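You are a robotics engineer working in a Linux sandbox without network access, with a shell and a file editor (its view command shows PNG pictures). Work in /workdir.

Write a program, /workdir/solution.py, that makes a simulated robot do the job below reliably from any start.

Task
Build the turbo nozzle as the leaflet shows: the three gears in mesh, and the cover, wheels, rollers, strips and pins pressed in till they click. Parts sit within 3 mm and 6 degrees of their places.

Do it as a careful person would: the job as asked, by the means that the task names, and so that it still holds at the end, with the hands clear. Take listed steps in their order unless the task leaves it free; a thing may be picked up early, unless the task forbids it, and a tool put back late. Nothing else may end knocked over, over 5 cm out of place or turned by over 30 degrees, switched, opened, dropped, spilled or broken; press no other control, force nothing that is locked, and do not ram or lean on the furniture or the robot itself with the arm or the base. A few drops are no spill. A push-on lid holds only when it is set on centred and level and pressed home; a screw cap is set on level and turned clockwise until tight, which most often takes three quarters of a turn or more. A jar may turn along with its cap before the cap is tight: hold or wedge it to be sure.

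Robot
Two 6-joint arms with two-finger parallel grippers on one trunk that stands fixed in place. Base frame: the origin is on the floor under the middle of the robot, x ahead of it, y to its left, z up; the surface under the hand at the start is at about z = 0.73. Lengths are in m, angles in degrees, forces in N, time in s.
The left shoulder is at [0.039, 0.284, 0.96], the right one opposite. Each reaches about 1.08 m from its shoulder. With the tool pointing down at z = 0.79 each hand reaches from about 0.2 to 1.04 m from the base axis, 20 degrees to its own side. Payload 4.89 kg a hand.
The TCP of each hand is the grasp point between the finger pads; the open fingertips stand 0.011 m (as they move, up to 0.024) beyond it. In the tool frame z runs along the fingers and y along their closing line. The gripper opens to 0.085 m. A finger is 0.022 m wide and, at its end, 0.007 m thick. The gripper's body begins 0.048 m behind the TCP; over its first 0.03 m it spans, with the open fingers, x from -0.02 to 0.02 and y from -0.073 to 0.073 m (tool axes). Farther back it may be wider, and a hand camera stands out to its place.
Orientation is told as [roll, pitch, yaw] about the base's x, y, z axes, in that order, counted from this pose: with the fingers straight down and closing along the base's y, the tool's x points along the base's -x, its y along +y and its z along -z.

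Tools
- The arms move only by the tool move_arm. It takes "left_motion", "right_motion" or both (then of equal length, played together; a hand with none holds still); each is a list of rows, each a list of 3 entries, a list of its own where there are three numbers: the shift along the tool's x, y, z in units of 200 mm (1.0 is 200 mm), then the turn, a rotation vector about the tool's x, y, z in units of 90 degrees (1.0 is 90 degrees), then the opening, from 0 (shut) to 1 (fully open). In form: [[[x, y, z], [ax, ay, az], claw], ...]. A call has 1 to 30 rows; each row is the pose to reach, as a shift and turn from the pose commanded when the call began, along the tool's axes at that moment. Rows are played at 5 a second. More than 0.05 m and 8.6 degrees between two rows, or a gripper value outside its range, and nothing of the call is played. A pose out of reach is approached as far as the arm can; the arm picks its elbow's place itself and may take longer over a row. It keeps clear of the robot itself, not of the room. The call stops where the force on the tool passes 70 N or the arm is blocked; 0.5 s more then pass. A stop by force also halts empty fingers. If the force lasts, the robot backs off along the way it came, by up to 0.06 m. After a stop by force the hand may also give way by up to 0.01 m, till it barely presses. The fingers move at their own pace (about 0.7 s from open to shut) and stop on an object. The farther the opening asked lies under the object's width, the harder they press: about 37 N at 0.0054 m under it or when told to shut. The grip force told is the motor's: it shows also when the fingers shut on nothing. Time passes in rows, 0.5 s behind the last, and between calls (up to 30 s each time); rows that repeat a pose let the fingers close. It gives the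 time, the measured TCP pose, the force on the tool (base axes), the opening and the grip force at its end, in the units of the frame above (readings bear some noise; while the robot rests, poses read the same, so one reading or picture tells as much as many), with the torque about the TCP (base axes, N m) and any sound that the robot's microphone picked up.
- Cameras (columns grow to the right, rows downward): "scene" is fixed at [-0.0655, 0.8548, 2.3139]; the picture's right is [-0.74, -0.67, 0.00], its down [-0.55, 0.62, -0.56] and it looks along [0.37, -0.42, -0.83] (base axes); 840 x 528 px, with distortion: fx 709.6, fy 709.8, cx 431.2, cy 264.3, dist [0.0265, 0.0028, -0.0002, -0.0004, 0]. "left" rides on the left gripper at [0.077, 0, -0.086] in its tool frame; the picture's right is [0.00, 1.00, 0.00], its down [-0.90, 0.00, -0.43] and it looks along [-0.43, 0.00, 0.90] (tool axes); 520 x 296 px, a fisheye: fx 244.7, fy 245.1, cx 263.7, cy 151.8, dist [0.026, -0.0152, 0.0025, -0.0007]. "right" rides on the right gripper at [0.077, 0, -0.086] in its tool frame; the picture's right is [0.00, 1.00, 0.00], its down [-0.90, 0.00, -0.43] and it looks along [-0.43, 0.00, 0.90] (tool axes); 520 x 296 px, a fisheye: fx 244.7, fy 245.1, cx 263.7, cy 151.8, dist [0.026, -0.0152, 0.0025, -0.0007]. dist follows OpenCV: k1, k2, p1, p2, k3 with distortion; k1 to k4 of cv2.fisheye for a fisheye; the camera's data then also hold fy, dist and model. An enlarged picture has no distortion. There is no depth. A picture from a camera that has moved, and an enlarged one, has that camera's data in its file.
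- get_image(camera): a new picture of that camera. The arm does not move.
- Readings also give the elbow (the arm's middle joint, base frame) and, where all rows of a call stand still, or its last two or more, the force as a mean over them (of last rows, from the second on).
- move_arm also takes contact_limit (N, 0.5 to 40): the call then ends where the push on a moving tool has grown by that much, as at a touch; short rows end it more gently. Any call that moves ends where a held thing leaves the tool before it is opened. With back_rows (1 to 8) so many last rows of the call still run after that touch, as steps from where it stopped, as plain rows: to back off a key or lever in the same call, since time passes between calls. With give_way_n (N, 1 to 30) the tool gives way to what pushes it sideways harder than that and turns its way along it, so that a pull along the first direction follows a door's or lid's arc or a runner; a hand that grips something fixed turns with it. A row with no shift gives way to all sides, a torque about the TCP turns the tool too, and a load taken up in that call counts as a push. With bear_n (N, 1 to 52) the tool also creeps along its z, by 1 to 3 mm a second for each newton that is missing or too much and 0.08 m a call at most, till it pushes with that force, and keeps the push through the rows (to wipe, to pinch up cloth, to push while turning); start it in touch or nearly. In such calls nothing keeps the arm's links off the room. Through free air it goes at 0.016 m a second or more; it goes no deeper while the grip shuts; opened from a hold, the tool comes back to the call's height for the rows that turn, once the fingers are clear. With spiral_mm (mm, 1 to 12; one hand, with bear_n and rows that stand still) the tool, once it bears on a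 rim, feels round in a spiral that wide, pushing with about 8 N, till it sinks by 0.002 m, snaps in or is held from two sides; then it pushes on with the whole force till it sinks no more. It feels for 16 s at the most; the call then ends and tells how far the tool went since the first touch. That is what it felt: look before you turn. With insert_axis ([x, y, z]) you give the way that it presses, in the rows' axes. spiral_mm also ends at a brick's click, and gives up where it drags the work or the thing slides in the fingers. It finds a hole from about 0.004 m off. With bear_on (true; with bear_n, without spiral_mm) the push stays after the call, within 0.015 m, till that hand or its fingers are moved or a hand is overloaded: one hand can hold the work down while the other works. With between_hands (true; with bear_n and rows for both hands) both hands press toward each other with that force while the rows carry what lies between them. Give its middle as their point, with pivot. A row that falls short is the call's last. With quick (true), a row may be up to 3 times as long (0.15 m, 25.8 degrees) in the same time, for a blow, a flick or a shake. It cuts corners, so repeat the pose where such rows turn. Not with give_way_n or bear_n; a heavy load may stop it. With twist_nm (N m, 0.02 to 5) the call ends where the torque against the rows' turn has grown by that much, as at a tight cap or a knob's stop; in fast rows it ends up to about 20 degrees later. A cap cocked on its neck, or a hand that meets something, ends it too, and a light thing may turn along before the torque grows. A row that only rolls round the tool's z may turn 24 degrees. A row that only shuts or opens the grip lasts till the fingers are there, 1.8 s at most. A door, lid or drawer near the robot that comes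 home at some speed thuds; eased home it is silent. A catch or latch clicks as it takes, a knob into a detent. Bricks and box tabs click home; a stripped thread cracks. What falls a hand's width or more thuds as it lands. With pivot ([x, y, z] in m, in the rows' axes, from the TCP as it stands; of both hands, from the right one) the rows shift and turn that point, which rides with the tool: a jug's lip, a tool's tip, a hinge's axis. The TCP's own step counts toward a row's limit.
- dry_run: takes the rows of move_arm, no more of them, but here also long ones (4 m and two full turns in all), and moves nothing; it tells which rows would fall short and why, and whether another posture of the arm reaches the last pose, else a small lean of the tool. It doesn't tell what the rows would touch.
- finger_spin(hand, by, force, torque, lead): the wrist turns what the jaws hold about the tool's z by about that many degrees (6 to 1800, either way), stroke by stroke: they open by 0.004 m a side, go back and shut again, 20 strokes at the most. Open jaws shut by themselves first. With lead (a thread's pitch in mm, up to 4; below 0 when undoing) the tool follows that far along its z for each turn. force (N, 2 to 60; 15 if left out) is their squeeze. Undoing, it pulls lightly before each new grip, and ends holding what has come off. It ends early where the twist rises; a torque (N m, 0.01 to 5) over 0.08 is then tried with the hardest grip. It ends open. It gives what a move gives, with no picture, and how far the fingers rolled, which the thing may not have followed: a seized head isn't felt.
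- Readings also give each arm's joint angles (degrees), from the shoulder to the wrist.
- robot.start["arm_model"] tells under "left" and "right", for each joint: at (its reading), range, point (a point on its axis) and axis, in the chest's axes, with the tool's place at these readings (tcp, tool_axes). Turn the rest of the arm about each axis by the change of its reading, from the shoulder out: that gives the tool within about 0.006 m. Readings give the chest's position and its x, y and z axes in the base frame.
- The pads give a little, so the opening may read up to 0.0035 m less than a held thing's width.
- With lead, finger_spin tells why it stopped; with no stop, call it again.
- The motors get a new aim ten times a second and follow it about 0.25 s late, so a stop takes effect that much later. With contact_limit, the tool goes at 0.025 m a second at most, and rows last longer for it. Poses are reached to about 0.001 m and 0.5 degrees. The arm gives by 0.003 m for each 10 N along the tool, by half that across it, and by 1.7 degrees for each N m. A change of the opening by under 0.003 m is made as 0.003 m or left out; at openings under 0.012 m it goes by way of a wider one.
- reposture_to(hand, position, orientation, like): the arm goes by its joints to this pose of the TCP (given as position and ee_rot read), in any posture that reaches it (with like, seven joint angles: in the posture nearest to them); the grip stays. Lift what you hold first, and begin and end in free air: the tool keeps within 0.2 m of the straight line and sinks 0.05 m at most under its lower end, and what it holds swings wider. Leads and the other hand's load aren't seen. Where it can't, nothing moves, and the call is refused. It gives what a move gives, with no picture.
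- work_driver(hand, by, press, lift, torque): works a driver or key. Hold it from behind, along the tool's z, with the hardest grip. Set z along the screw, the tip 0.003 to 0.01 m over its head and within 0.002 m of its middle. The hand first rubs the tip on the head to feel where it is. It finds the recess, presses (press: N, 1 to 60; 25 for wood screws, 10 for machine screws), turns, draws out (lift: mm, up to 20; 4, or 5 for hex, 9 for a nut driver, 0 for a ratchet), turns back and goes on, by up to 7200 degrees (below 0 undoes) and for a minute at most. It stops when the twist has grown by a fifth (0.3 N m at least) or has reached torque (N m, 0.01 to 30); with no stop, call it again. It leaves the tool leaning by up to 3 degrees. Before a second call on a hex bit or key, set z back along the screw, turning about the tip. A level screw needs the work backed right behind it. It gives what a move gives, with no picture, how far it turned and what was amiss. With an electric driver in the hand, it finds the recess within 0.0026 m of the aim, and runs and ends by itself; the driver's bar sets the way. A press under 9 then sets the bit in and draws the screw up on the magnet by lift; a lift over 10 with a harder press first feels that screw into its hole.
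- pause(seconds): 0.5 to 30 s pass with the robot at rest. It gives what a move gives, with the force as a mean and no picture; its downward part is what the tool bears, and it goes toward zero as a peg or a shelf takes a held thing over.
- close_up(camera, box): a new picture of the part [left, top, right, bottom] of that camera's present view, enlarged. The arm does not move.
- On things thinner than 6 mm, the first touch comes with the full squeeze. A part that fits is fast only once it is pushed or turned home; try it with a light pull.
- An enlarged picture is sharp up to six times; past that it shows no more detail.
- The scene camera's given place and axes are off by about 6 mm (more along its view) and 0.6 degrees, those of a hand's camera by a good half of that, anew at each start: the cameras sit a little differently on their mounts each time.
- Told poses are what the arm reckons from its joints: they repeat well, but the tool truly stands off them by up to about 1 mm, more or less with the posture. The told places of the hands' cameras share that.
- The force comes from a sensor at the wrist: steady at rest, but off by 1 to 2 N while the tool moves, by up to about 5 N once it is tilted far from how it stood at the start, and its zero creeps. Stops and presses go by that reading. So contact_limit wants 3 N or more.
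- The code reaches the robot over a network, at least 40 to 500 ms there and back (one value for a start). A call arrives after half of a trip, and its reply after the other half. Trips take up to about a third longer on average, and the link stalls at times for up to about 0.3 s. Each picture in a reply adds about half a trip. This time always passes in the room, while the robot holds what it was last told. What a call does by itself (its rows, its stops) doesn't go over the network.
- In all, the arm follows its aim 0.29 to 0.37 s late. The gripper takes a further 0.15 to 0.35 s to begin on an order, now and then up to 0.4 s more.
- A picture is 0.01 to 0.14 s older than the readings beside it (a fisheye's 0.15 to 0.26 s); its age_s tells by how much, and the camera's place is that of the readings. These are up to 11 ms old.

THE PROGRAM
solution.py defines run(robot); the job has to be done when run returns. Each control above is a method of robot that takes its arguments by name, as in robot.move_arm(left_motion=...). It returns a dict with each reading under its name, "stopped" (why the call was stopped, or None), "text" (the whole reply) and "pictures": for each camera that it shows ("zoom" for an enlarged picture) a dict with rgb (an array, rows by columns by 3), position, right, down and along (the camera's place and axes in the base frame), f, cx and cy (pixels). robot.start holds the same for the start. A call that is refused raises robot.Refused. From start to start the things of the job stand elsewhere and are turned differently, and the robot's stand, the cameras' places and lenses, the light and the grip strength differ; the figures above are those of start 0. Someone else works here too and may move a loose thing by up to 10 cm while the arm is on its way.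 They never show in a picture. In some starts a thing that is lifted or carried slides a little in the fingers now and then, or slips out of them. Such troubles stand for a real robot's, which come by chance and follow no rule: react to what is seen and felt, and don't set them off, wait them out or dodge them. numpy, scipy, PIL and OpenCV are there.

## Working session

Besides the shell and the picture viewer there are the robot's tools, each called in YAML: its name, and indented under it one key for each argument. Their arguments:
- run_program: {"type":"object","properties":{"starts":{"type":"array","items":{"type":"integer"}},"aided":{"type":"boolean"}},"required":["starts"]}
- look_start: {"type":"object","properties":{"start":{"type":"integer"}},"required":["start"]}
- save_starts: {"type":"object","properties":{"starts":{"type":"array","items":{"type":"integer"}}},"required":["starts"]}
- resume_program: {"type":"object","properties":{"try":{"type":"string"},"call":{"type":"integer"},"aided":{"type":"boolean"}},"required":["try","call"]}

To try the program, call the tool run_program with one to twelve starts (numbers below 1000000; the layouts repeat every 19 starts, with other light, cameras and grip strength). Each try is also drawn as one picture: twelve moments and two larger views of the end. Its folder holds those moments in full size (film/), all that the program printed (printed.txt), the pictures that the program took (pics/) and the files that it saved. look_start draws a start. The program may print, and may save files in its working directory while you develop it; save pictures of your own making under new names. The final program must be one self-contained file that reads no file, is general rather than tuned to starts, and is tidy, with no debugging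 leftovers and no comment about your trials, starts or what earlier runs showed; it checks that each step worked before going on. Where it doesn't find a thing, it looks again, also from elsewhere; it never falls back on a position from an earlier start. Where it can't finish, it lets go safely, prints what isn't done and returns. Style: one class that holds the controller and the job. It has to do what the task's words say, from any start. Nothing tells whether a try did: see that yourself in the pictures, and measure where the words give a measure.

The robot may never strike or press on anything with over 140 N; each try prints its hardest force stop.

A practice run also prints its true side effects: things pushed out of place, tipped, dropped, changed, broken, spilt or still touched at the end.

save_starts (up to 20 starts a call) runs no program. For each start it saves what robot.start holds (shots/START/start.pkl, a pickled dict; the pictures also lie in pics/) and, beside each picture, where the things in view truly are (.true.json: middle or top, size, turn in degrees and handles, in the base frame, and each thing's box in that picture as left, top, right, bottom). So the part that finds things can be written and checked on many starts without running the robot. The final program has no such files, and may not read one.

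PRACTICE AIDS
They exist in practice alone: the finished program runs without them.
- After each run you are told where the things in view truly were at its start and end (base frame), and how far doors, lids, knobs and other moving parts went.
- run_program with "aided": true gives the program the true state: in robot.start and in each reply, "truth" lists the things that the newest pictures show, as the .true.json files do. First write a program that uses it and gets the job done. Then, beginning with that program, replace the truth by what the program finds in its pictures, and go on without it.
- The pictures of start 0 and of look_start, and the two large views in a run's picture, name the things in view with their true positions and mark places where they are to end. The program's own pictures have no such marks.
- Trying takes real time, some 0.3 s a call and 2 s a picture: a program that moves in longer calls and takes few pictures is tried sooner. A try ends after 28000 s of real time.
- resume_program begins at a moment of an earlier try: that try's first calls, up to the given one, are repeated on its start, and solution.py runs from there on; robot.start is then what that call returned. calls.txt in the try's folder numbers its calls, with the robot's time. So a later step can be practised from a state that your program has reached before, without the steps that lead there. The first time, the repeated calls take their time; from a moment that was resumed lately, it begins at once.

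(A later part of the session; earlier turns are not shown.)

View /workdir/shots/0/pics/000_scene.png

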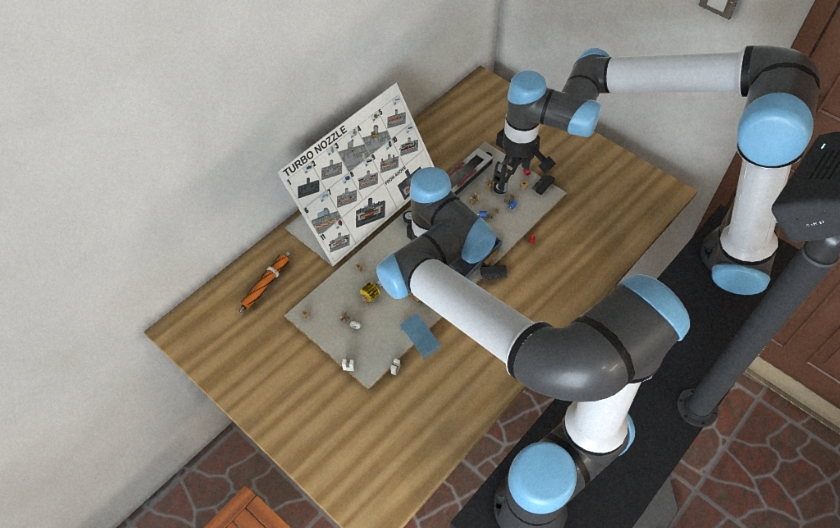

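```bash
cd /workdir; python3 -c "
import json
for s in range(19):
    d=json.load(open(f'shots/{s}/pics/000_scene.true.json'))
    print('== start',s,len(d['things']))
    for t in sorted(d['things'],key=lambda t:t['name']):
        print('  %-22s'%t['name'],t['centre'],t['size'],t['yaw'],t['tilt'],t['foot_top_z'], {k:v for k,v in t.items() if k not in ('name','centre','size','yaw','tilt','foot_top_z','box')} or '')
"
```

```text
== start 0 16
  bristle strip          [0.499, -0.011, 0.743] [0.07, 0.012, 0.034] -125.0 104 [0.727, 0.759] 
  bristle strip          [0.582, -0.337, 0.748] [0.07, 0.012, 0.034] 94.0 90 [0.742, 0.754] 
  brush roll             [0.925, 0.405, 0.746] [0.206, 0.034, 0.034] -78.0 9 [0.725, 0.767] 
  clear turbine cover    [0.511, 0.261, 0.755] [0.1, 0.052, 0.033] 167.0 9 [0.73, 0.78] 
  idler gear             [0.654, 0.344, 0.755] [0.019, 0.026, 0.026] 116.0 9 [0.74, 0.77] 
  large rear wheel       [0.782, 0.006, 0.753] [0.023, 0.038, 0.038] -157.0 90 [0.742, 0.765] 
  large rear wheel       [0.661, -0.24, 0.753] [0.023, 0.038, 0.038] -157.0 90 [0.742, 0.765] 
  nozzle housing         [0.639, 0.04, 0.763] [0.272, 0.2, 0.043] -90.0 0 [0.742, 0.785] 
  nozzle sole            [0.77, -0.195, 0.755] [0.269, 0.056, 0.026] -90.0 0 [0.742, 0.768] 
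  red lock pin           [0.491, -0.165, 0.746] [0.018, 0.018, 0.032] 169.0 180 [0.73, 0.762] 
  red lock pin           [0.649, -0.344, 0.751] [0.018, 0.018, 0.032] 58.0 90 [0.741, 0.761] 
  small blue roller      [0.64, -0.136, 0.751] [0.031, 0.018, 0.018] 40.0 1 [0.742, 0.76] 
  small blue roller      [0.599, -0.217, 0.751] [0.031, 0.018, 0.018] 95.0 11 [0.74, 0.761] 
  white bearing block    [0.587, 0.433, 0.759] [0.013, 0.026, 0.034] -54.0 0 [0.742, 0.776] 
  white bearing block    [0.504, 0.358, 0.747] [0.013, 0.026, 0.034] -161.0 0 [0.73, 0.764] 
  yellow turbine         [0.69, 0.247, 0.764] [0.061, 0.04, 0.04] -90.0 0 [0.744, 0.784] 
== start 1 16
  bristle strip          [0.528, -0.246, 0.748] [0.07, 0.012, 0.034] -166.0 90 [0.742, 0.754] 
  bristle strip          [0.597, -0.435, 0.742] [0.07, 0.012, 0.034] -41.0 100 [0.727, 0.757] 
  brush roll             [0.77, 0.26, 0.761] [0.206, 0.034, 0.034] -90.0 0 [0.744, 0.778] 
  clear turbine cover    [0.502, 0.22, 0.754] [0.1, 0.052, 0.033] 29.0 9 [0.73, 0.778] 
  idler gear             [0.719, 0.335, 0.755] [0.019, 0.026, 0.026] -19.0 9 [0.74, 0.77] 
  large rear wheel       [0.778, -0.019, 0.753] [0.023, 0.038, 0.038] -83.0 90 [0.742, 0.765] 
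  large rear wheel       [0.708, -0.309, 0.753] [0.023, 0.038, 0.038] -83.0 90 [0.742, 0.765] 
  nozzle housing         [0.639, -0.01, 0.763] [0.272, 0.2, 0.043] -90.0 0 [0.742, 0.785] 
  nozzle sole            [0.77, -0.245, 0.755] [0.269, 0.056, 0.026] -90.0 0 [0.742, 0.768] 
  red lock pin           [0.704, -0.405, 0.751] [0.018, 0.018, 0.032] 29.0 90 [0.74, 0.762] 
  red lock pin           [0.632, -0.329, 0.751] [0.018, 0.018, 0.032] -137.0 90 [0.741, 0.761] 
  small blue roller      [0.66, -0.208, 0.751] [0.031, 0.018, 0.018] 60.0 11 [0.74, 0.761] 
  small blue roller      [0.601, -0.18, 0.751] [0.031, 0.018, 0.018] 107.0 11 [0.74, 0.761] 
  white bearing block    [0.523, 0.379, 0.759] [0.013, 0.026, 0.034] 115.0 0 [0.742, 0.776] 
  white bearing block    [0.556, 0.316, 0.759] [0.013, 0.026, 0.034] -7.0 0 [0.742, 0.776] 
  yellow turbine         [0.69, 0.198, 0.764] [0.061, 0.04, 0.04] -90.0 0 [0.744, 0.784] 
== start 2 16
  bristle strip          [0.46, -0.231, 0.747] [0.07, 0.012, 0.034] 148.0 82 [0.73, 0.764] 
  bristle strip          [0.428, -0.46, 0.736] [0.07, 0.012, 0.034] -103.0 90 [0.73, 0.742] 
  brush roll             [0.72, 0.21, 0.761] [0.206, 0.034, 0.034] -90.0 0 [0.744, 0.778] 
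  clear turbine cover    [0.502, 0.151, 0.758] [0.1, 0.052, 0.033] -113.0 0 [0.742, 0.775] 
  idler gear             [0.633, 0.305, 0.755] [0.019, 0.026, 0.026] -25.0 9 [0.74, 0.77] 
  large rear wheel       [0.609, -0.266, 0.753] [0.023, 0.038, 0.038] 179.0 90 [0.742, 0.765] 
  large rear wheel       [0.534, -0.301, 0.753] [0.023, 0.038, 0.038] 179.0 90 [0.742, 0.765] 
  nozzle housing         [0.589, -0.06, 0.763] [0.272, 0.2, 0.043] -90.0 0 [0.742, 0.785] 
  nozzle sole            [0.72, -0.295, 0.755] [0.269, 0.056, 0.026] -90.0 0 [0.742, 0.768] 
  red lock pin           [0.704, -0.464, 0.751] [0.018, 0.018, 0.032] 16.0 90 [0.74, 0.761] 
  red lock pin           [0.809, -0.384, 0.739] [0.018, 0.018, 0.032] -90.0 90 [0.728, 0.749] 
  small blue roller      [0.733, -0.098, 0.751] [0.031, 0.018, 0.018] 97.0 11 [0.74, 0.761] 
  small blue roller      [0.442, -0.303, 0.739] [0.031, 0.018, 0.018] 76.0 79 [0.728, 0.749] 
  white bearing block    [0.578, 0.285, 0.759] [0.013, 0.026, 0.034] -73.0 0 [0.742, 0.776] 
  white bearing block    [0.592, 0.358, 0.747] [0.013, 0.026, 0.034] -37.0 0 [0.73, 0.764] 
  yellow turbine         [0.598, 0.13, 0.762] [0.061, 0.04, 0.04] 163.0 18 [0.737, 0.787] 
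== start 3 16
  bristle strip          [0.471, -0.278, 0.748] [0.07, 0.012, 0.034] -124.0 90 [0.742, 0.754] 
  bristle strip          [0.479, -0.456, 0.748] [0.07, 0.012, 0.034] -12.0 90 [0.742, 0.754] 
  brush roll             [0.72, 0.21, 0.761] [0.206, 0.034, 0.034] -90.0 0 [0.744, 0.778] 
  clear turbine cover    [0.482, 0.268, 0.758] [0.1, 0.052, 0.033] -118.0 0 [0.742, 0.775] 
  idler gear             [0.616, 0.28, 0.755] [0.019, 0.026, 0.026] -84.0 9 [0.74, 0.77] 
  large rear wheel       [0.749, -0.123, 0.753] [0.023, 0.038, 0.038] -142.0 90 [0.742, 0.765] 
  large rear wheel       [0.595, -0.375, 0.753] [0.023, 0.038, 0.038] -142.0 90 [0.742, 0.765] 
  nozzle housing         [0.589, -0.06, 0.763] [0.272, 0.2, 0.043] -90.0 0 [0.742, 0.785] 
  nozzle sole            [0.711, -0.37, 0.755] [0.269, 0.056, 0.026] -85.0 0 [0.742, 0.768] 
  red lock pin           [0.532, -0.264, 0.751] [0.018, 0.018, 0.032] -129.0 90 [0.741, 0.761] 
  red lock pin           [0.599, -0.481, 0.739] [0.018, 0.018, 0.032] -71.0 90 [0.728, 0.749] 
  small blue roller      [0.594, -0.232, 0.751] [0.031, 0.018, 0.018] -90.0 11 [0.74, 0.761] 
  small blue roller      [0.608, -0.29, 0.751] [0.031, 0.018, 0.018] 106.0 11 [0.74, 0.761] 
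  white bearing block    [0.451, 0.127, 0.747] [0.013, 0.026, 0.034] 92.0 0 [0.73, 0.764] 
  white bearing block    [0.441, 0.196, 0.736] [0.013, 0.026, 0.034] 7.0 90 [0.73, 0.743] 
  yellow turbine         [0.64, 0.148, 0.764] [0.061, 0.04, 0.04] -90.0 0 [0.744, 0.784] 
== start 4 16
  bristle strip          [0.521, -0.219, 0.748] [0.07, 0.012, 0.034] -78.0 90 [0.742, 0.754] 
  bristle strip          [0.396, -0.348, 0.736] [0.07, 0.012, 0.034] -7.0 90 [0.73, 0.742] 
  brush roll             [0.766, 0.28, 0.757] [0.206, 0.034, 0.034] -179.0 14 [0.722, 0.791] 
  clear turbine cover    [0.547, 0.262, 0.758] [0.1, 0.052, 0.033] 47.0 0 [0.742, 0.775] 
  idler gear             [0.407, 0.028, 0.739] [0.019, 0.026, 0.026] 17.0 90 [0.725, 0.754] 
  large rear wheel       [0.614, -0.188, 0.753] [0.023, 0.038, 0.038] -5.0 90 [0.742, 0.765] 
  large rear wheel       [0.59, -0.399, 0.753] [0.023, 0.038, 0.038] -5.0 90 [0.742, 0.765] 
  nozzle housing         [0.589, -0.01, 0.763] [0.272, 0.2, 0.043] -90.0 0 [0.742, 0.785] 
  nozzle sole            [0.72, -0.245, 0.755] [0.269, 0.056, 0.026] -90.0 0 [0.742, 0.768] 
  red lock pin           [0.61, -0.274, 0.751] [0.018, 0.018, 0.032] 144.0 90 [0.741, 0.761] 
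  red lock pin           [0.46, -0.217, 0.743] [0.018, 0.018, 0.032] -162.0 110 [0.728, 0.758] 
  small blue roller      [0.729, 0.089, 0.751] [0.031, 0.018, 0.018] -10.0 11 [0.74, 0.761] 
  small blue roller      [0.663, -0.301, 0.751] [0.031, 0.018, 0.018] -175.0 11 [0.74, 0.761] 
  white bearing block    [0.562, 0.176, 0.759] [0.013, 0.026, 0.034] -151.0 0 [0.742, 0.776] 
  white bearing block    [0.583, 0.407, 0.747] [0.013, 0.026, 0.034] -25.0 0 [0.73, 0.764] 
  yellow turbine         [0.64, 0.198, 0.764] [0.061, 0.04, 0.04] -90.0 0 [0.744, 0.784] 
== start 5 16
  bristle strip          [0.603, -0.175, 0.759] [0.07, 0.012, 0.034] -90.0 0 [0.742, 0.776] 
  bristle strip          [0.566, -0.303, 0.748] [0.07, 0.012, 0.034] -57.0 90 [0.742, 0.754] 
  brush roll             [0.82, 0.31, 0.761] [0.206, 0.034, 0.034] -90.0 0 [0.744, 0.778] 
  clear turbine cover    [0.533, 0.263, 0.754] [0.1, 0.052, 0.033] -57.0 9 [0.73, 0.778] 
  idler gear             [0.555, 0.106, 0.743] [0.019, 0.026, 0.026] -151.0 42 [0.725, 0.761] 
  large rear wheel       [0.74, -0.16, 0.763] [0.023, 0.038, 0.038] -90.0 0 [0.744, 0.782] 
  large rear wheel       [0.703, -0.307, 0.753] [0.023, 0.038, 0.038] -160.0 90 [0.742, 0.765] 
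  nozzle housing         [0.689, 0.04, 0.763] [0.272, 0.2, 0.043] -90.0 0 [0.742, 0.785] 
  nozzle sole            [0.82, -0.195, 0.755] [0.269, 0.056, 0.026] -90.0 0 [0.742, 0.768] 
  red lock pin           [0.714, -0.207, 0.751] [0.018, 0.018, 0.032] -18.0 90 [0.74, 0.761] 
  red lock pin           [0.541, -0.152, 0.746] [0.018, 0.018, 0.032] -176.0 180 [0.73, 0.762] 
  small blue roller      [0.685, -0.16, 0.751] [0.031, 0.018, 0.018] 14.0 11 [0.74, 0.761] 
  small blue roller      [0.67, -0.23, 0.754] [0.031, 0.018, 0.018] -90.0 0 [0.745, 0.763] 
  white bearing block    [0.577, 0.411, 0.759] [0.013, 0.026, 0.034] -2.0 0 [0.742, 0.776] 
  white bearing block    [0.616, 0.401, 0.759] [0.013, 0.026, 0.034] 140.0 0 [0.742, 0.776] 
  yellow turbine         [0.74, 0.248, 0.764] [0.061, 0.04, 0.04] -90.0 0 [0.744, 0.784] 
== start 6 16
  bristle strip          [0.706, -0.332, 0.748] [0.07, 0.012, 0.034] 103.0 90 [0.742, 0.754] 
  bristle strip          [0.628, -0.457, 0.748] [0.07, 0.012, 0.034] 116.0 90 [0.742, 0.754] 
  brush roll             [0.82, 0.21, 0.761] [0.206, 0.034, 0.034] -90.0 0 [0.744, 0.778] 
  clear turbine cover    [0.58, 0.157, 0.756] [0.1, 0.052, 0.033] 24.0 11 [0.73, 0.782] 
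  idler gear             [0.787, 0.452, 0.743] [0.019, 0.026, 0.026] 1.0 122 [0.724, 0.761] 
  large rear wheel       [0.829, -0.122, 0.753] [0.023, 0.038, 0.038] -90.0 90 [0.742, 0.765] 
  large rear wheel       [0.717, -0.48, 0.741] [0.023, 0.038, 0.038] -34.0 90 [0.73, 0.753] 
  nozzle housing         [0.689, -0.06, 0.763] [0.272, 0.2, 0.043] -90.0 0 [0.742, 0.785] 
  nozzle sole            [0.82, -0.295, 0.755] [0.269, 0.056, 0.026] -90.0 0 [0.742, 0.768] 
  red lock pin           [0.77, -0.394, 0.751] [0.018, 0.018, 0.032] 77.0 90 [0.742, 0.76] 
  red lock pin           [0.641, -0.321, 0.751] [0.018, 0.018, 0.032] 132.0 90 [0.742, 0.76] 
  small blue roller      [0.67, -0.26, 0.754] [0.031, 0.018, 0.018] -90.0 0 [0.745, 0.763] 
  small blue roller      [0.767, -0.442, 0.751] [0.031, 0.018, 0.018] -90.0 0 [0.742, 0.76] 
  white bearing block    [0.588, 0.306, 0.759] [0.013, 0.026, 0.034] 100.0 0 [0.742, 0.776] 
  white bearing block    [0.687, 0.239, 0.759] [0.013, 0.026, 0.034] -45.0 0 [0.742, 0.776] 
  yellow turbine         [0.71, 0.135, 0.762] [0.061, 0.04, 0.04] 84.0 0 [0.742, 0.782] 
== start 7 16
  bristle strip          [0.619, -0.264, 0.748] [0.07, 0.012, 0.034] -10.0 90 [0.742, 0.754] 
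  bristle strip          [0.599, -0.365, 0.746] [0.07, 0.012, 0.034] -164.0 67 [0.73, 0.762] 
  brush roll             [0.825, 0.34, 0.756] [0.206, 0.034, 0.034] -20.0 11 [0.723, 0.788] 
  clear turbine cover    [0.502, 0.425, 0.754] [0.1, 0.052, 0.033] -151.0 11 [0.73, 0.778] 
  idler gear             [0.68, 0.407, 0.755] [0.019, 0.026, 0.026] 141.0 9 [0.74, 0.77] 
  large rear wheel       [0.69, -0.16, 0.763] [0.023, 0.038, 0.038] -90.0 0 [0.744, 0.782] 
  large rear wheel       [0.499, -0.119, 0.742] [0.023, 0.038, 0.038] -180.0 91 [0.724, 0.76] 
  nozzle housing         [0.639, 0.04, 0.763] [0.272, 0.2, 0.043] -90.0 0 [0.742, 0.785] 
  nozzle sole            [0.77, -0.195, 0.755] [0.269, 0.056, 0.026] -90.0 0 [0.742, 0.768] 
  red lock pin           [0.704, -0.334, 0.751] [0.018, 0.018, 0.032] 13.0 90 [0.74, 0.761] 
  red lock pin           [0.645, -0.22, 0.751] [0.018, 0.018, 0.032] 40.0 90 [0.742, 0.76] 
  small blue roller      [0.769, -0.005, 0.751] [0.031, 0.018, 0.018] -63.0 11 [0.74, 0.761] 
  small blue roller      [0.477, -0.018, 0.739] [0.031, 0.018, 0.018] 178.0 11 [0.728, 0.749] 
  white bearing block    [0.602, 0.236, 0.759] [0.013, 0.026, 0.034] -12.0 0 [0.742, 0.776] 
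  white bearing block    [0.474, 0.346, 0.743] [0.013, 0.026, 0.034] 87.0 90 [0.73, 0.756] 
  yellow turbine         [0.69, 0.248, 0.764] [0.061, 0.04, 0.04] -90.0 0 [0.744, 0.784] 
== start 8 16
  bristle strip          [0.769, -0.44, 0.748] [0.07, 0.012, 0.034] 166.0 90 [0.742, 0.754] 
  bristle strip          [0.621, -0.456, 0.748] [0.07, 0.012, 0.034] 88.0 90 [0.742, 0.754] 
  brush roll             [0.928, 0.256, 0.755] [0.206, 0.034, 0.034] 157.0 103 [0.722, 0.788] 
  clear turbine cover    [0.637, 0.272, 0.758] [0.1, 0.052, 0.033] 90.0 0 [0.742, 0.775] 
  idler gear             [0.816, 0.334, 0.755] [0.019, 0.026, 0.026] 145.0 9 [0.74, 0.77] 
  large rear wheel       [0.79, -0.26, 0.763] [0.023, 0.038, 0.038] -90.0 0 [0.744, 0.782] 
  large rear wheel       [0.79, -0.33, 0.763] [0.023, 0.038, 0.038] -90.0 0 [0.744, 0.782] 
  nozzle housing         [0.739, -0.06, 0.763] [0.272, 0.2, 0.043] -90.0 0 [0.742, 0.785] 
  nozzle sole            [0.87, -0.295, 0.755] [0.269, 0.056, 0.026] -90.0 0 [0.742, 0.768] 
  red lock pin           [0.641, -0.307, 0.751] [0.018, 0.018, 0.032] -134.0 90 [0.74, 0.762] 
  red lock pin           [0.598, -0.223, 0.739] [0.018, 0.018, 0.032] -140.0 90 [0.73, 0.748] 
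  small blue roller      [0.723, -0.227, 0.751] [0.031, 0.018, 0.018] 82.0 11 [0.74, 0.761] 
  small blue roller      [0.754, -0.362, 0.751] [0.031, 0.018, 0.018] 0.0 11 [0.74, 0.761] 
  white bearing block    [0.665, 0.15, 0.759] [0.013, 0.026, 0.034] 12.0 0 [0.742, 0.776] 
  white bearing block    [0.577, 0.112, 0.736] [0.013, 0.026, 0.034] 179.0 90 [0.73, 0.743] 
  yellow turbine         [0.763, 0.16, 0.762] [0.061, 0.04, 0.04] -81.0 9 [0.739, 0.785] 
== start 9 16
  bristle strip          [0.582, -0.169, 0.748] [0.07, 0.012, 0.034] -96.0 90 [0.742, 0.754] 
  bristle strip          [0.595, -0.35, 0.748] [0.07, 0.012, 0.034] 2.0 90 [0.742, 0.754] 
  brush roll             [0.8, 0.341, 0.757] [0.206, 0.034, 0.034] -26.0 11 [0.737, 0.777] 
  clear turbine cover    [0.51, 0.264, 0.754] [0.1, 0.052, 0.033] 34.0 8 [0.73, 0.779] 
  idler gear             [0.656, 0.297, 0.755] [0.019, 0.026, 0.026] -137.0 9 [0.74, 0.77] 
  large rear wheel       [0.703, -0.197, 0.753] [0.023, 0.038, 0.038] -27.0 90 [0.742, 0.765] 
  large rear wheel       [0.498, -0.156, 0.742] [0.023, 0.038, 0.038] -180.0 98 [0.722, 0.762] 
  nozzle housing         [0.639, 0.04, 0.763] [0.272, 0.2, 0.043] -90.0 0 [0.742, 0.785] 
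  nozzle sole            [0.77, -0.195, 0.755] [0.269, 0.056, 0.026] -90.0 0 [0.742, 0.768] 
  red lock pin           [0.803, -0.375, 0.739] [0.018, 0.018, 0.032] -118.0 90 [0.726, 0.751] 
  red lock pin           [0.716, -0.326, 0.751] [0.018, 0.018, 0.032] -46.0 90 [0.74, 0.762] 
  small blue roller      [0.62, -0.16, 0.754] [0.031, 0.018, 0.018] -90.0 0 [0.745, 0.763] 
  small blue roller      [0.664, -0.292, 0.751] [0.031, 0.018, 0.018] 44.0 11 [0.74, 0.761] 
  white bearing block    [0.551, 0.475, 0.736] [0.013, 0.026, 0.034] 55.0 90 [0.73, 0.743] 
  white bearing block    [0.553, 0.386, 0.759] [0.013, 0.026, 0.034] -50.0 0 [0.742, 0.776] 
  yellow turbine         [0.795, 0.005, 0.762] [0.061, 0.04, 0.04] -65.0 19 [0.737, 0.787] 
== start 10 16
  bristle strip          [0.582, -0.215, 0.748] [0.07, 0.012, 0.034] -137.0 90 [0.742, 0.754] 
  bristle strip          [0.445, -0.281, 0.736] [0.07, 0.012, 0.034] 62.0 90 [0.73, 0.742] 
  brush roll             [0.77, 0.31, 0.761] [0.206, 0.034, 0.034] -90.0 0 [0.744, 0.778] 
  clear turbine cover    [0.527, 0.37, 0.758] [0.1, 0.052, 0.033] 70.0 0 [0.742, 0.775] 
  idler gear             [0.67, 0.497, 0.739] [0.019, 0.026, 0.026] -43.0 61 [0.725, 0.754] 
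  large rear wheel       [0.661, -0.144, 0.753] [0.023, 0.038, 0.038] 180.0 90 [0.742, 0.765] 
  large rear wheel       [0.52, -0.151, 0.753] [0.023, 0.038, 0.038] 180.0 90 [0.742, 0.765] 
  nozzle housing         [0.639, 0.04, 0.763] [0.272, 0.2, 0.043] -90.0 0 [0.742, 0.785] 
  nozzle sole            [0.77, -0.195, 0.755] [0.269, 0.056, 0.026] -90.0 0 [0.742, 0.768] 
  red lock pin           [0.662, -0.299, 0.751] [0.018, 0.018, 0.032] 155.0 90 [0.742, 0.76] 
  red lock pin           [0.617, -0.262, 0.751] [0.018, 0.018, 0.032] -173.0 90 [0.742, 0.76] 
  small blue roller      [0.62, -0.16, 0.754] [0.031, 0.018, 0.018] -90.0 0 [0.745, 0.763] 
  small blue roller      [0.667, -0.451, 0.739] [0.031, 0.018, 0.018] -144.0 169 [0.728, 0.749] 
  white bearing block    [0.547, 0.234, 0.759] [0.013, 0.026, 0.034] 92.0 0 [0.742, 0.776] 
  white bearing block    [0.626, 0.291, 0.759] [0.013, 0.026, 0.034] -162.0 0 [0.742, 0.776] 
  yellow turbine         [0.69, 0.247, 0.764] [0.061, 0.04, 0.04] -90.0 0 [0.744, 0.784] 
== start 11 16
  bristle strip          [0.554, -0.149, 0.742] [0.07, 0.012, 0.034] -90.0 123 [0.728, 0.756] 
  bristle strip          [0.578, -0.33, 0.736] [0.07, 0.012, 0.034] 2.0 90 [0.73, 0.742] 
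  brush roll             [0.76, 0.463, 0.758] [0.206, 0.034, 0.034] -86.0 11 [0.734, 0.781] 
  clear turbine cover    [0.559, 0.389, 0.753] [0.1, 0.052, 0.033] 118.0 7 [0.73, 0.775] 
  idler gear             [0.88, 0.346, 0.743] [0.019, 0.026, 0.026] -65.0 9 [0.728, 0.758] 
  large rear wheel       [0.74, -0.11, 0.763] [0.023, 0.038, 0.038] -90.0 0 [0.744, 0.782] 
  large rear wheel       [0.645, -0.148, 0.753] [0.023, 0.038, 0.038] 175.0 90 [0.742, 0.765] 
  nozzle housing         [0.689, 0.09, 0.763] [0.272, 0.2, 0.043] -90.0 0 [0.742, 0.785] 
  nozzle sole            [0.82, -0.145, 0.755] [0.269, 0.056, 0.026] -90.0 0 [0.742, 0.768] 
  red lock pin           [0.693, -0.325, 0.739] [0.018, 0.018, 0.032] 63.0 90 [0.726, 0.752] 
  red lock pin           [0.542, -0.038, 0.739] [0.018, 0.018, 0.032] -170.0 90 [0.726, 0.751] 
  small blue roller      [0.853, 0.066, 0.751] [0.031, 0.018, 0.018] -122.0 11 [0.74, 0.761] 
  small blue roller      [0.745, -0.283, 0.751] [0.031, 0.018, 0.018] 154.0 11 [0.74, 0.761] 
  white bearing block    [0.645, 0.523, 0.736] [0.013, 0.026, 0.034] 145.0 90 [0.73, 0.743] 
  white bearing block    [0.683, 0.521, 0.736] [0.013, 0.026, 0.034] -56.0 90 [0.73, 0.743] 
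  yellow turbine         [0.802, 0.299, 0.762] [0.061, 0.04, 0.04] 49.0 19 [0.737, 0.787] 
== start 12 16
  bristle strip          [0.452, -0.105, 0.744] [0.07, 0.012, 0.034] -115.0 108 [0.727, 0.76] 
  bristle strip          [0.482, -0.295, 0.748] [0.07, 0.012, 0.034] -25.0 90 [0.742, 0.754] 
  brush roll             [0.901, 0.443, 0.746] [0.206, 0.034, 0.034] -59.0 171 [0.725, 0.767] 
  clear turbine cover    [0.525, 0.415, 0.758] [0.1, 0.052, 0.033] -174.0 0 [0.742, 0.775] 
  idler gear             [0.648, 0.406, 0.755] [0.019, 0.026, 0.026] -76.0 27 [0.737, 0.772] 
  large rear wheel       [0.656, -0.19, 0.753] [0.023, 0.038, 0.038] -160.0 90 [0.742, 0.765] 
  large rear wheel       [0.475, -0.181, 0.753] [0.023, 0.038, 0.038] -160.0 90 [0.742, 0.765] 
  nozzle leaflet         [0.88, 0.04, 0.863] [0.42, 0.193, 0.265] -90.0 0 [0.73, 0.995] 
  nozzle sole            [0.72, -0.195, 0.755] [0.269, 0.056, 0.026] -90.0 0 [0.742, 0.768] 
  red lock pin           [0.61, -0.403, 0.739] [0.018, 0.018, 0.032] -163.0 90 [0.726, 0.751] 
  red lock pin           [0.54, -0.122, 0.751] [0.018, 0.018, 0.032] -41.0 90 [0.74, 0.762] 
  small blue roller      [0.57, -0.16, 0.754] [0.031, 0.018, 0.018] -90.0 0 [0.745, 0.763] 
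  small blue roller      [0.666, -0.377, 0.739] [0.031, 0.018, 0.018] -174.0 56 [0.726, 0.751] 
  white bearing block    [0.42, 0.313, 0.743] [0.013, 0.026, 0.034] -93.0 90 [0.73, 0.756] 
  white bearing block    [0.558, 0.299, 0.759] [0.013, 0.026, 0.034] -143.0 0 [0.742, 0.776] 
  yellow turbine         [0.723, 0.082, 0.762] [0.061, 0.04, 0.04] 106.0 19 [0.737, 0.787] 
== start 13 16
  bristle strip          [0.741, -0.311, 0.748] [0.07, 0.012, 0.034] -10.0 90 [0.742, 0.754] 
  bristle strip          [0.481, -0.206, 0.741] [0.07, 0.012, 0.034] -49.0 102 [0.727, 0.754] 
  brush roll             [0.77, 0.36, 0.761] [0.206, 0.034, 0.034] -90.0 0 [0.744, 0.778] 
  clear turbine cover    [0.612, 0.472, 0.757] [0.1, 0.052, 0.033] 91.0 12 [0.73, 0.783] 
  idler gear             [0.721, 0.362, 0.755] [0.019, 0.026, 0.026] 32.0 9 [0.74, 0.77] 
  large rear wheel       [0.69, -0.11, 0.763] [0.023, 0.038, 0.038] -90.0 0 [0.744, 0.782] 
  large rear wheel       [0.654, -0.299, 0.753] [0.023, 0.038, 0.038] -16.0 90 [0.742, 0.765] 
  nozzle housing         [0.639, 0.09, 0.763] [0.272, 0.2, 0.043] -90.0 0 [0.742, 0.785] 
  nozzle sole            [0.77, -0.145, 0.755] [0.269, 0.056, 0.026] -90.0 0 [0.742, 0.768] 
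  red lock pin           [0.658, -0.188, 0.751] [0.018, 0.018, 0.032] 134.0 90 [0.74, 0.763] 
  red lock pin           [0.598, -0.085, 0.751] [0.018, 0.018, 0.032] 98.0 90 [0.74, 0.761] 
  small blue roller      [0.791, 0.053, 0.751] [0.031, 0.018, 0.018] 151.0 11 [0.74, 0.761] 
  small blue roller      [0.62, -0.18, 0.754] [0.031, 0.018, 0.018] -90.0 0 [0.745, 0.763] 
  white bearing block    [0.516, 0.399, 0.759] [0.013, 0.026, 0.034] 82.0 0 [0.742, 0.776] 
  white bearing block    [0.536, 0.466, 0.759] [0.013, 0.026, 0.034] 60.0 0 [0.742, 0.776] 
  yellow turbine         [0.69, 0.297, 0.764] [0.061, 0.04, 0.04] -90.0 0 [0.744, 0.784] 
== start 14 16
  bristle strip          [0.513, -0.247, 0.748] [0.07, 0.012, 0.034] 138.0 78 [0.73, 0.765] 
  bristle strip          [0.596, -0.438, 0.741] [0.07, 0.012, 0.034] -150.0 72 [0.73, 0.752] 
  brush roll             [0.77, 0.26, 0.761] [0.206, 0.034, 0.034] -90.0 0 [0.744, 0.778] 
  clear turbine cover    [0.505, 0.295, 0.755] [0.1, 0.052, 0.033] 13.0 9 [0.73, 0.779] 
  idler gear             [0.729, 0.405, 0.743] [0.019, 0.026, 0.026] 55.0 9 [0.728, 0.758] 
  large rear wheel       [0.715, -0.239, 0.753] [0.023, 0.038, 0.038] -163.0 90 [0.742, 0.765] 
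  large rear wheel       [0.667, -0.303, 0.753] [0.023, 0.038, 0.038] -163.0 90 [0.742, 0.765] 
  nozzle housing         [0.639, -0.01, 0.763] [0.272, 0.2, 0.043] -90.0 0 [0.742, 0.785] 
  nozzle sole            [0.77, -0.245, 0.755] [0.269, 0.056, 0.026] -90.0 0 [0.742, 0.768] 
  red lock pin           [0.479, -0.216, 0.739] [0.018, 0.018, 0.032] 86.0 90 [0.728, 0.749] 
  red lock pin           [0.671, -0.39, 0.751] [0.018, 0.018, 0.032] -73.0 90 [0.74, 0.761] 
  small blue roller      [0.655, -0.181, 0.751] [0.031, 0.018, 0.018] 94.0 11 [0.74, 0.761] 
  small blue roller      [0.62, -0.28, 0.754] [0.031, 0.018, 0.018] -90.0 0 [0.745, 0.763] 
  white bearing block    [0.555, 0.237, 0.759] [0.013, 0.026, 0.034] 88.0 0 [0.742, 0.776] 
  white bearing block    [0.529, 0.38, 0.759] [0.013, 0.026, 0.034] -2.0 0 [0.742, 0.776] 
  yellow turbine         [0.658, 0.199, 0.762] [0.061, 0.04, 0.04] 28.0 19 [0.737, 0.788] 
== start 15 16
  bristle strip          [0.499, -0.219, 0.747] [0.07, 0.012, 0.034] 90.0 0 [0.73, 0.764] 
  bristle strip          [0.512, -0.438, 0.747] [0.07, 0.012, 0.034] 134.0 78 [0.73, 0.764] 
  brush roll             [0.8, 0.273, 0.758] [0.206, 0.034, 0.034] 68.0 9 [0.737, 0.779] 
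  clear turbine cover    [0.535, 0.235, 0.758] [0.1, 0.052, 0.033] -82.0 0 [0.742, 0.775] 
  idler gear             [0.698, 0.277, 0.755] [0.019, 0.026, 0.026] 127.0 9 [0.74, 0.77] 
  large rear wheel       [0.69, -0.26, 0.763] [0.023, 0.038, 0.038] -90.0 0 [0.744, 0.782] 
  large rear wheel       [0.661, -0.387, 0.753] [0.023, 0.038, 0.038] -10.0 90 [0.742, 0.765] 
  nozzle housing         [0.639, -0.06, 0.763] [0.272, 0.2, 0.043] -90.0 0 [0.742, 0.785] 
  nozzle sole            [0.77, -0.295, 0.755] [0.269, 0.056, 0.026] -90.0 0 [0.742, 0.768] 
  red lock pin           [0.729, -0.544, 0.739] [0.018, 0.018, 0.032] -116.0 90 [0.727, 0.751] 
  red lock pin           [0.668, -0.453, 0.751] [0.018, 0.018, 0.032] 166.0 90 [0.74, 0.761] 
  small blue roller      [0.634, -0.289, 0.751] [0.031, 0.018, 0.018] -102.0 34 [0.738, 0.763] 
  small blue roller      [0.625, -0.452, 0.751] [0.031, 0.018, 0.018] 153.0 11 [0.74, 0.761] 
  white bearing block    [0.584, 0.373, 0.736] [0.013, 0.026, 0.034] 174.0 90 [0.73, 0.743] 
  white bearing block    [0.481, 0.136, 0.736] [0.013, 0.026, 0.034] -77.0 90 [0.73, 0.743] 
  yellow turbine         [0.69, 0.148, 0.764] [0.061, 0.04, 0.04] -90.0 0 [0.744, 0.784] 
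== start 16 16
  bristle strip          [0.452, -0.243, 0.745] [0.07, 0.012, 0.034] 132.0 79 [0.73, 0.76] 
  bristle strip          [0.455, -0.401, 0.745] [0.07, 0.012, 0.034] -7.0 92 [0.73, 0.761] 
  brush roll             [0.879, 0.203, 0.746] [0.206, 0.034, 0.034] 23.0 118 [0.722, 0.771] 
  clear turbine cover    [0.504, 0.145, 0.758] [0.1, 0.052, 0.033] -121.0 0 [0.742, 0.775] 
  idler gear             [0.642, 0.337, 0.755] [0.019, 0.026, 0.026] 7.0 9 [0.74, 0.77] 
  large rear wheel       [0.64, -0.26, 0.763] [0.023, 0.038, 0.038] -90.0 0 [0.744, 0.782] 
  large rear wheel       [0.624, -0.366, 0.753] [0.023, 0.038, 0.038] -160.0 90 [0.742, 0.765] 
  nozzle housing         [0.589, -0.06, 0.763] [0.272, 0.2, 0.043] -90.0 0 [0.742, 0.785] 
  nozzle sole            [0.72, -0.295, 0.755] [0.269, 0.056, 0.026] -90.0 0 [0.742, 0.768] 
  red lock pin           [0.571, -0.396, 0.759] [0.018, 0.018, 0.032] -109.0 0 [0.743, 0.775] 
  red lock pin           [0.673, -0.48, 0.739] [0.018, 0.018, 0.032] -136.0 90 [0.726, 0.752] 
  small blue roller      [0.57, -0.26, 0.754] [0.031, 0.018, 0.018] -90.0 0 [0.745, 0.763] 
  small blue roller      [0.526, -0.312, 0.751] [0.031, 0.018, 0.018] 51.0 11 [0.74, 0.761] 
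  white bearing block    [0.503, 0.272, 0.759] [0.013, 0.026, 0.034] -52.0 0 [0.742, 0.776] 
  white bearing block    [0.539, 0.357, 0.747] [0.013, 0.026, 0.034] 3.0 0 [0.73, 0.764] 
  yellow turbine         [0.639, 0.147, 0.764] [0.061, 0.04, 0.04] -90.0 0 [0.744, 0.784] 
== start 17 16
  bristle strip          [0.669, -0.25, 0.748] [0.07, 0.012, 0.034] -133.0 90 [0.742, 0.754] 
  bristle strip          [0.586, -0.445, 0.742] [0.07, 0.012, 0.034] 156.0 90 [0.73, 0.755] 
  brush roll             [0.87, 0.21, 0.761] [0.206, 0.034, 0.034] -90.0 0 [0.744, 0.778] 
  clear turbine cover    [0.667, 0.121, 0.758] [0.1, 0.052, 0.033] 0.0 0 [0.742, 0.775] 
  idler gear             [0.824, 0.289, 0.755] [0.019, 0.026, 0.026] 17.0 9 [0.74, 0.77] 
  large rear wheel       [0.895, -0.126, 0.753] [0.023, 0.038, 0.038] -31.0 90 [0.742, 0.765] 
  large rear wheel       [0.768, -0.301, 0.753] [0.023, 0.038, 0.038] -31.0 90 [0.742, 0.765] 
  nozzle housing         [0.739, -0.06, 0.763] [0.272, 0.2, 0.043] -90.0 0 [0.742, 0.785] 
  nozzle sole            [0.87, -0.295, 0.755] [0.269, 0.056, 0.026] -90.0 0 [0.742, 0.768] 
  red lock pin           [0.744, -0.442, 0.751] [0.018, 0.018, 0.032] 12.0 90 [0.74, 0.761] 
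  red lock pin           [0.695, -0.326, 0.751] [0.018, 0.018, 0.032] 24.0 90 [0.74, 0.762] 
  small blue roller      [0.743, -0.228, 0.751] [0.031, 0.018, 0.018] 166.0 11 [0.74, 0.761] 
  small blue roller      [0.601, -0.265, 0.739] [0.031, 0.018, 0.018] -85.0 0 [0.73, 0.748] 
  white bearing block    [0.74, 0.237, 0.759] [0.013, 0.026, 0.034] 157.0 0 [0.742, 0.776] 
  white bearing block    [0.627, 0.273, 0.759] [0.013, 0.026, 0.034] -133.0 0 [0.742, 0.776] 
  yellow turbine         [0.79, 0.147, 0.764] [0.061, 0.04, 0.04] -90.0 0 [0.744, 0.784] 
== start 18 16
  bristle strip          [0.635, -0.262, 0.748] [0.07, 0.012, 0.034] -125.0 90 [0.742, 0.754] 
  bristle strip          [0.516, -0.359, 0.736] [0.07, 0.012, 0.034] -56.0 90 [0.73, 0.742] 
  brush roll             [0.87, 0.21, 0.761] [0.206, 0.034, 0.034] -90.0 0 [0.744, 0.778] 
  clear turbine cover    [0.592, 0.26, 0.753] [0.1, 0.052, 0.033] -93.0 14 [0.73, 0.776] 
  idler gear             [0.783, 0.334, 0.755] [0.019, 0.026, 0.026] -66.0 9 [0.74, 0.77] 
  large rear wheel       [0.766, -0.237, 0.753] [0.023, 0.038, 0.038] -174.0 90 [0.742, 0.765] 
  large rear wheel       [0.76, -0.469, 0.744] [0.023, 0.038, 0.038] -90.0 60 [0.723, 0.765] 
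  nozzle housing         [0.739, -0.06, 0.763] [0.272, 0.2, 0.043] -90.0 0 [0.742, 0.785] 
  nozzle sole            [0.87, -0.295, 0.755] [0.269, 0.056, 0.026] -90.0 0 [0.742, 0.768] 
  red lock pin           [0.698, -0.304, 0.751] [0.018, 0.018, 0.032] 103.0 90 [0.741, 0.761] 
  red lock pin           [0.754, -0.424, 0.751] [0.018, 0.018, 0.032] -128.0 90 [0.741, 0.761] 
  small blue roller      [0.72, -0.26, 0.754] [0.031, 0.018, 0.018] -90.0 0 [0.745, 0.763] 
  small blue roller      [0.574, -0.195, 0.739] [0.031, 0.018, 0.018] -30.0 169 [0.728, 0.749] 
  white bearing block    [0.654, 0.38, 0.736] [0.013, 0.026, 0.034] 53.0 90 [0.73, 0.743] 
  white bearing block    [0.734, 0.217, 0.759] [0.013, 0.026, 0.034] -87.0 0 [0.742, 0.776] 
  yellow turbine         [0.71, 0.146, 0.762] [0.061, 0.04, 0.04] 103.0 19 [0.737, 0.787] 
```

look_start:
  start: 1

```text
time: 0.0
left_position: [0.5373, 0.16, 1.0467]
left_ee_rot: [0.0, 0.0, 0.0]
left_contact_force: [0.0, 0.0, 0.0]
left_wrist_torque: [0.0, 0.0, 0.0]
left_gripper_width: 0.0852
left_grasp_force: 0.1
left_joint angles: [14.3, 6.2, 0.0, 97.6, 103.8, 90.0, 14.3]
left_elbow: [0.103, 0.402, 1.3819]
right_position: [0.5366, -0.2814, 1.091]
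right_ee_rot: [0.0, 0.0, 0.0]
right_contact_force: [0.0, 0.0, 0.0]
right_wrist_torque: [0.0, 0.0, 0.0]
right_gripper_width: 0.0852
right_grasp_force: 0.1
right_joint angles: [0.5, -1.4, 0.0, 99.1, 97.6, 90.0, 0.5]
right_elbow: [0.0491, -0.4131, 1.385]
chest position: [0.0001, 0.0, 0.96]
chest axes: [[1.0, 0.0, 0.0], [0.0, 1.0, 0.0], [0.0, 0.0, 1.0]]
pictures: runs/002_start1/pics/000_scene.png, runs/002_start1/pics/000_right.png, runs/002_start1/pics/000_left.png
```

```bash
mkdir -p /workdir/dev; cd /workdir; cat > dev/base.py <<'EOF'
import numpy as np, cv2, pickle, json, time
from scipy.spatial.transform import Rotation as Rot
R0 = np.diag([-1.0, 1.0, -1.0])
def rpy2R(rpy): return Rot.from_euler('xyz', rpy, degrees=True).as_matrix() @ R0
def R2rpy(R): return Rot.from_matrix(R @ R0.T).as_euler('xyz', degrees=True)
class Base:
    def __init__(s, robot):
        s.r = robot; s.last = robot.start
        s.cmd = {h: (np.array(robot.start[h+'_position'], float), rpy2R(robot.start[h+'_ee_rot'])) for h in ('left','right')}
        s.claw = {h: min(1.0, robot.start[h+'_gripper_width']/0.085) for h in ('left','right')}
        s.n = 0
    def meas(s, h): return np.array(s.last[h+'_position'], float), rpy2R(s.last[h+'_ee_rot'])
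    def go(s, h, p=None, R=None, claw=None, step=0.045, astep=8.0, **kw):
        p0, R_0 = s.cmd[h]
        p = p0 if p is None else np.array(p, float); R = R_0 if R is None else R
        if claw is not None: s.claw[h] = claw
        while True:
            p0, R_0 = s.cmd[h]
            d = R_0.T @ (p - p0); rv = Rot.from_matrix(R_0.T @ R).as_rotvec(degrees=True)
            n = max(1, int(np.ceil(max(np.linalg.norm(d)/step, np.linalg.norm(rv)/astep))))
            m = min(n, 30)
            rows = [[list(d*(i+1)/n/0.2), list(rv*(i+1)/n/90), s.claw[h]] for i in range(m)]
            out = s.last = s.r.move_arm(**{h+'_motion': rows}, **kw)
            if out['stopped']:
                print('STOP', out['stopped']); s.cmd[h] = s.meas(h); return out
            s.cmd[h] = (p0 + R_0 @ d*m/n, R_0 @ Rot.from_rotvec(rv*m/n, degrees=True).as_matrix())
            if m == n: return out
    def save(s, name, pic):
        cv2.imwrite(name+'.png', pic['rgb'][:, :, ::-1])
        json.dump({k: (v.tolist() if hasattr(v,'tolist') else v) for k, v in pic.items() if k != 'rgb'}, open(name+'.json','w'))
    def img(s, cam, name):
        o = s.r.get_image(camera=cam); s.save(name, o['pictures'][cam]); return o
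    def zoom(s, cam, box, name):
        o = s.r.close_up(camera=cam, box=[int(b) for b in box]); s.save(name, o['pictures']['zoom']); return o
EOF
cat dev/base.py > solution.py; cat >> solution.py <<'EOF'
def run(robot):
    b = Base(robot)
    o = b.go('left', [0.45, 0.45, 1.05])
    print(o.keys(), o['text'], o['pictures'].keys())
    o = b.go('right', [0.70, 0.04, 1.03], rpy2R([0, -35, 0]))
    print(o['text'])
    o = b.img('right', 'leaf_full')
    print(o['text'])
    o = b.zoom('right', [100, 0, 420, 200], 'leaf_z0')
    print(o['text'], {k:v for k,v in o['pictures']['zoom'].items() if k!='rgb'}, o['pictures']['zoom']['rgb'].shape)
    o = b.zoom('scene', [270, 80, 440, 270], 'leaf_s0')
    print(o['text'], {k:v for k,v in o['pictures']['zoom'].items() if k!='rgb'}, o['pictures']['zoom']['rgb'].shape)
EOF
```

```text
(no output)
```

run_program:
  starts: [0]

```text
start 0: the program ran to its end; ended at 5 s after 5 calls; force stops 0; side effects: none; picture: runs/003_start0/film.png
truly, at the start (base frame, m): white bearing block middle [0.587, 0.433, 0.759], turned -54.0 degrees; white bearing block middle [0.504, 0.358, 0.747], turned -161.0 degrees; brush roll middle [0.925, 0.405, 0.746], turned -78.0 degrees; idler gear middle [0.654, 0.344, 0.755], turned 116.0 degrees; yellow turbine middle [0.69, 0.247, 0.764], turned -90.0 degrees; nozzle sole middle [0.77, -0.195, 0.755], turned -90.0 degrees; large rear wheel middle [0.782, 0.006, 0.753], turned -157.0 degrees; small blue roller middle [0.64, -0.136, 0.751], turned 40.0 degrees; bristle strip middle [0.499, -0.011, 0.743], turned -125.0 degrees; red lock pin middle [0.491, -0.165, 0.746], turned 169.0 degrees; large rear wheel middle [0.661, -0.24, 0.753], turned -157.0 degrees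; small blue roller middle [0.599, -0.217, 0.751], turned 95.0 degrees; bristle strip middle [0.582, -0.337, 0.748], turned 94.0 degrees; red lock pin middle [0.649, -0.344, 0.751], turned 58.0 degrees; clear turbine cover middle [0.511, 0.261, 0.755], turned 167.0 degrees; nozzle housing middle [0.639, 0.04, 0.763], turned -90.0 degrees
truly, at the end (base frame, m): white bearing block middle [0.587, 0.433, 0.759], turned -54.0 degrees; white bearing block middle [0.504, 0.358, 0.747], turned -161.0 degrees; brush roll middle [0.925, 0.405, 0.746], turned -78.0 degrees; idler gear middle [0.654, 0.344, 0.755], turned 116.0 degrees; yellow turbine middle [0.69, 0.247, 0.764], turned -90.0 degrees; nozzle sole middle [0.77, -0.195, 0.755], turned -90.0 degrees; large rear wheel middle [0.782, 0.006, 0.753], turned -157.0 degrees; small blue roller middle [0.64, -0.136, 0.751], turned 40.0 degrees; bristle strip middle [0.499, -0.011, 0.743], turned -125.0 degrees; red lock pin middle [0.491, -0.165, 0.746], turned 169.0 degrees; large rear wheel middle [0.661, -0.24, 0.753], turned -157.0 degrees; small blue roller middle [0.599, -0.217, 0.751], turned 95.0 degrees; bristle strip middle [0.582, -0.337, 0.748], turned 94.0 degrees; red lock pin middle [0.649, -0.344, 0.751], turned 58.0 degrees; clear turbine cover middle [0.511, 0.261, 0.755], turned 167.0 degrees; nozzle housing middle [0.639, 0.04, 0.763], turned -90.0 degrees
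grasp_force', 'left_joint angles', 'left_elbow', 'right_position', 'right_ee_rot', 'right_contact_force', 'right_wrist_torque', 'right_gripper_width', 'right_grasp_force', 'right_joint angles', 'right_elbow', "left joints allow a turn about the tool's z of", 'chest position', 'chest axes', 'pictures']) time: 2.1
left_position: [0.4494, 0.4493, 1.0494]
left_ee_rot: [-0.2, -0.2, 0.0]
left_contact_force: [-0.3, 0.0, 0.2]
left_wrist_torque: [-0.01, -0.04, -0.02]
left_gripper_width: 0.0851
left_grasp_force: 0.1
left_joint angles: [-24.5, -16.1, 0.0, 117.4, 101.4, 89.8, -24.5]
left_elbow: [-0.044, 0.365, 1.3679]
right_position: [0.5469, -0.1229, 0.9939]
right_ee_rot: [0.0, 0.0, 0.0]
right_contact_force: [-0.4, -0.2, 0.4]
right_wrist_torque: [0.02, -0.06, 0.0]
right_gripper_width: 0.0851
right_grasp_force: 0.0
right_joint angles: [17.8, 12.0, 0.0, 98.9, 110.9, 90.0, 17.8]
right_elbow: [0.1419, -0.3859, 1.3759]
left joints allow a turn about the tool's z of: [150.0, -200.0]
chest position: [0.0, 0.0, 0.9602]
chest axes: [[1.0, 0.0001, 0.0001], [-0.0001, 1.0, 0.0], [-0.0001, 0.0, 1.0]] dict_keys([])
time: 4.1
left_position: [0.4497, 0.4494, 1.0492]
left_ee_rot: [0.0, 0.0, 0.0]
left_contact_force: [0.1, 0.0, 0.2]
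left_wrist_torque: [-0.03, 0.0, -0.02]
left_gripper_width: 0.0851
left_grasp_force: 0.0
left_joint angles: [-24.3, -16.0, 0.0, 117.4, 101.4, 90.0, -24.3]
left_elbow: [-0.044, 0.365, 1.369]
right_position: [0.6994, 0.0407, 1.03]
right_ee_rot: [-0.2, -34.9, -0.1]
right_contact_force: [-0.8, 0.6, 2.0]
right_wrist_torque: [-0.07, 0.1, -0.06]
right_gripper_width: 0.0851
right_grasp_force: 0.0
right_joint angles: [31.3, 30.9, 0.0, 81.1, 142.7, 107.5, 26.6]
right_elbow: [0.243, -0.2999, 1.325]
right joints allow a turn about the tool's z of: [140.0, -200.0]
chest position: [0.0002, 0.0001, 0.9602]
chest axes: [[1.0, 0.0001, -0.0001], [-0.0001, 1.0, -0.0001], [0.0001, 0.0001, 1.0]]
taken
1.19 times; it has an f, cx and cy of its own {'position': array([0.5881, 0.0408, 1.0551]), 'right': array([ 0.0026,  1.    , -0.0031]), 'down': array([0.4917, 0.0014, 0.8708]), 'along': array([ 0.8708, -0.0038, -0.4917]), 'f': 290.0, 'cx': 268.4, 'cy': 350.4, 'age_s': 0.17} (520, 520, 3)
2.77 times; it has an f, cx and cy of its own {'position': array([-0.0655,  0.8548,  2.3139]), 'right': array([-0.7446, -0.6675,  0.    ]), 'down': array([-0.5541,  0.6181, -0.5577]), 'along': array([ 0.3722, -0.4152, -0.8301]), 'f': 1967.3, 'cx': 630.8, 'cy': 509.8, 'age_s': 0.032} (526, 840, 3)
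```

```bash
cd /workdir; ls -R runs/003_start0; cat runs/003_start0/calls.txt
```

```text
runs/003_start0:
calls.txt
film
film.png
leaf_full.json
leaf_full.png
leaf_s0.json
leaf_s0.png
leaf_z0.json
leaf_z0.png
pics
printed.txt
solution.py

runs/003_start0/film:
00_0s.png
01_0s.png
02_0s.png
03_0s.png
04_0s.png
05_0s.png
06_5s.png
07_5s.png
08_5s.png
09_5s.png
10_5s.png
11_5s.png

runs/003_start0/pics:
000_left.json
000_left.png
000_right.json
000_right.png
000_scene.json
000_scene.png
003_right.json
003_right.png
004_zoom.json
004_zoom.png
005_zoom.json
005_zoom.png
1 2.1 s move_arm
2 4.1 s move_arm
3 4.2 s get_image
4 4.4 s close_up
5 4.6 s close_up
```

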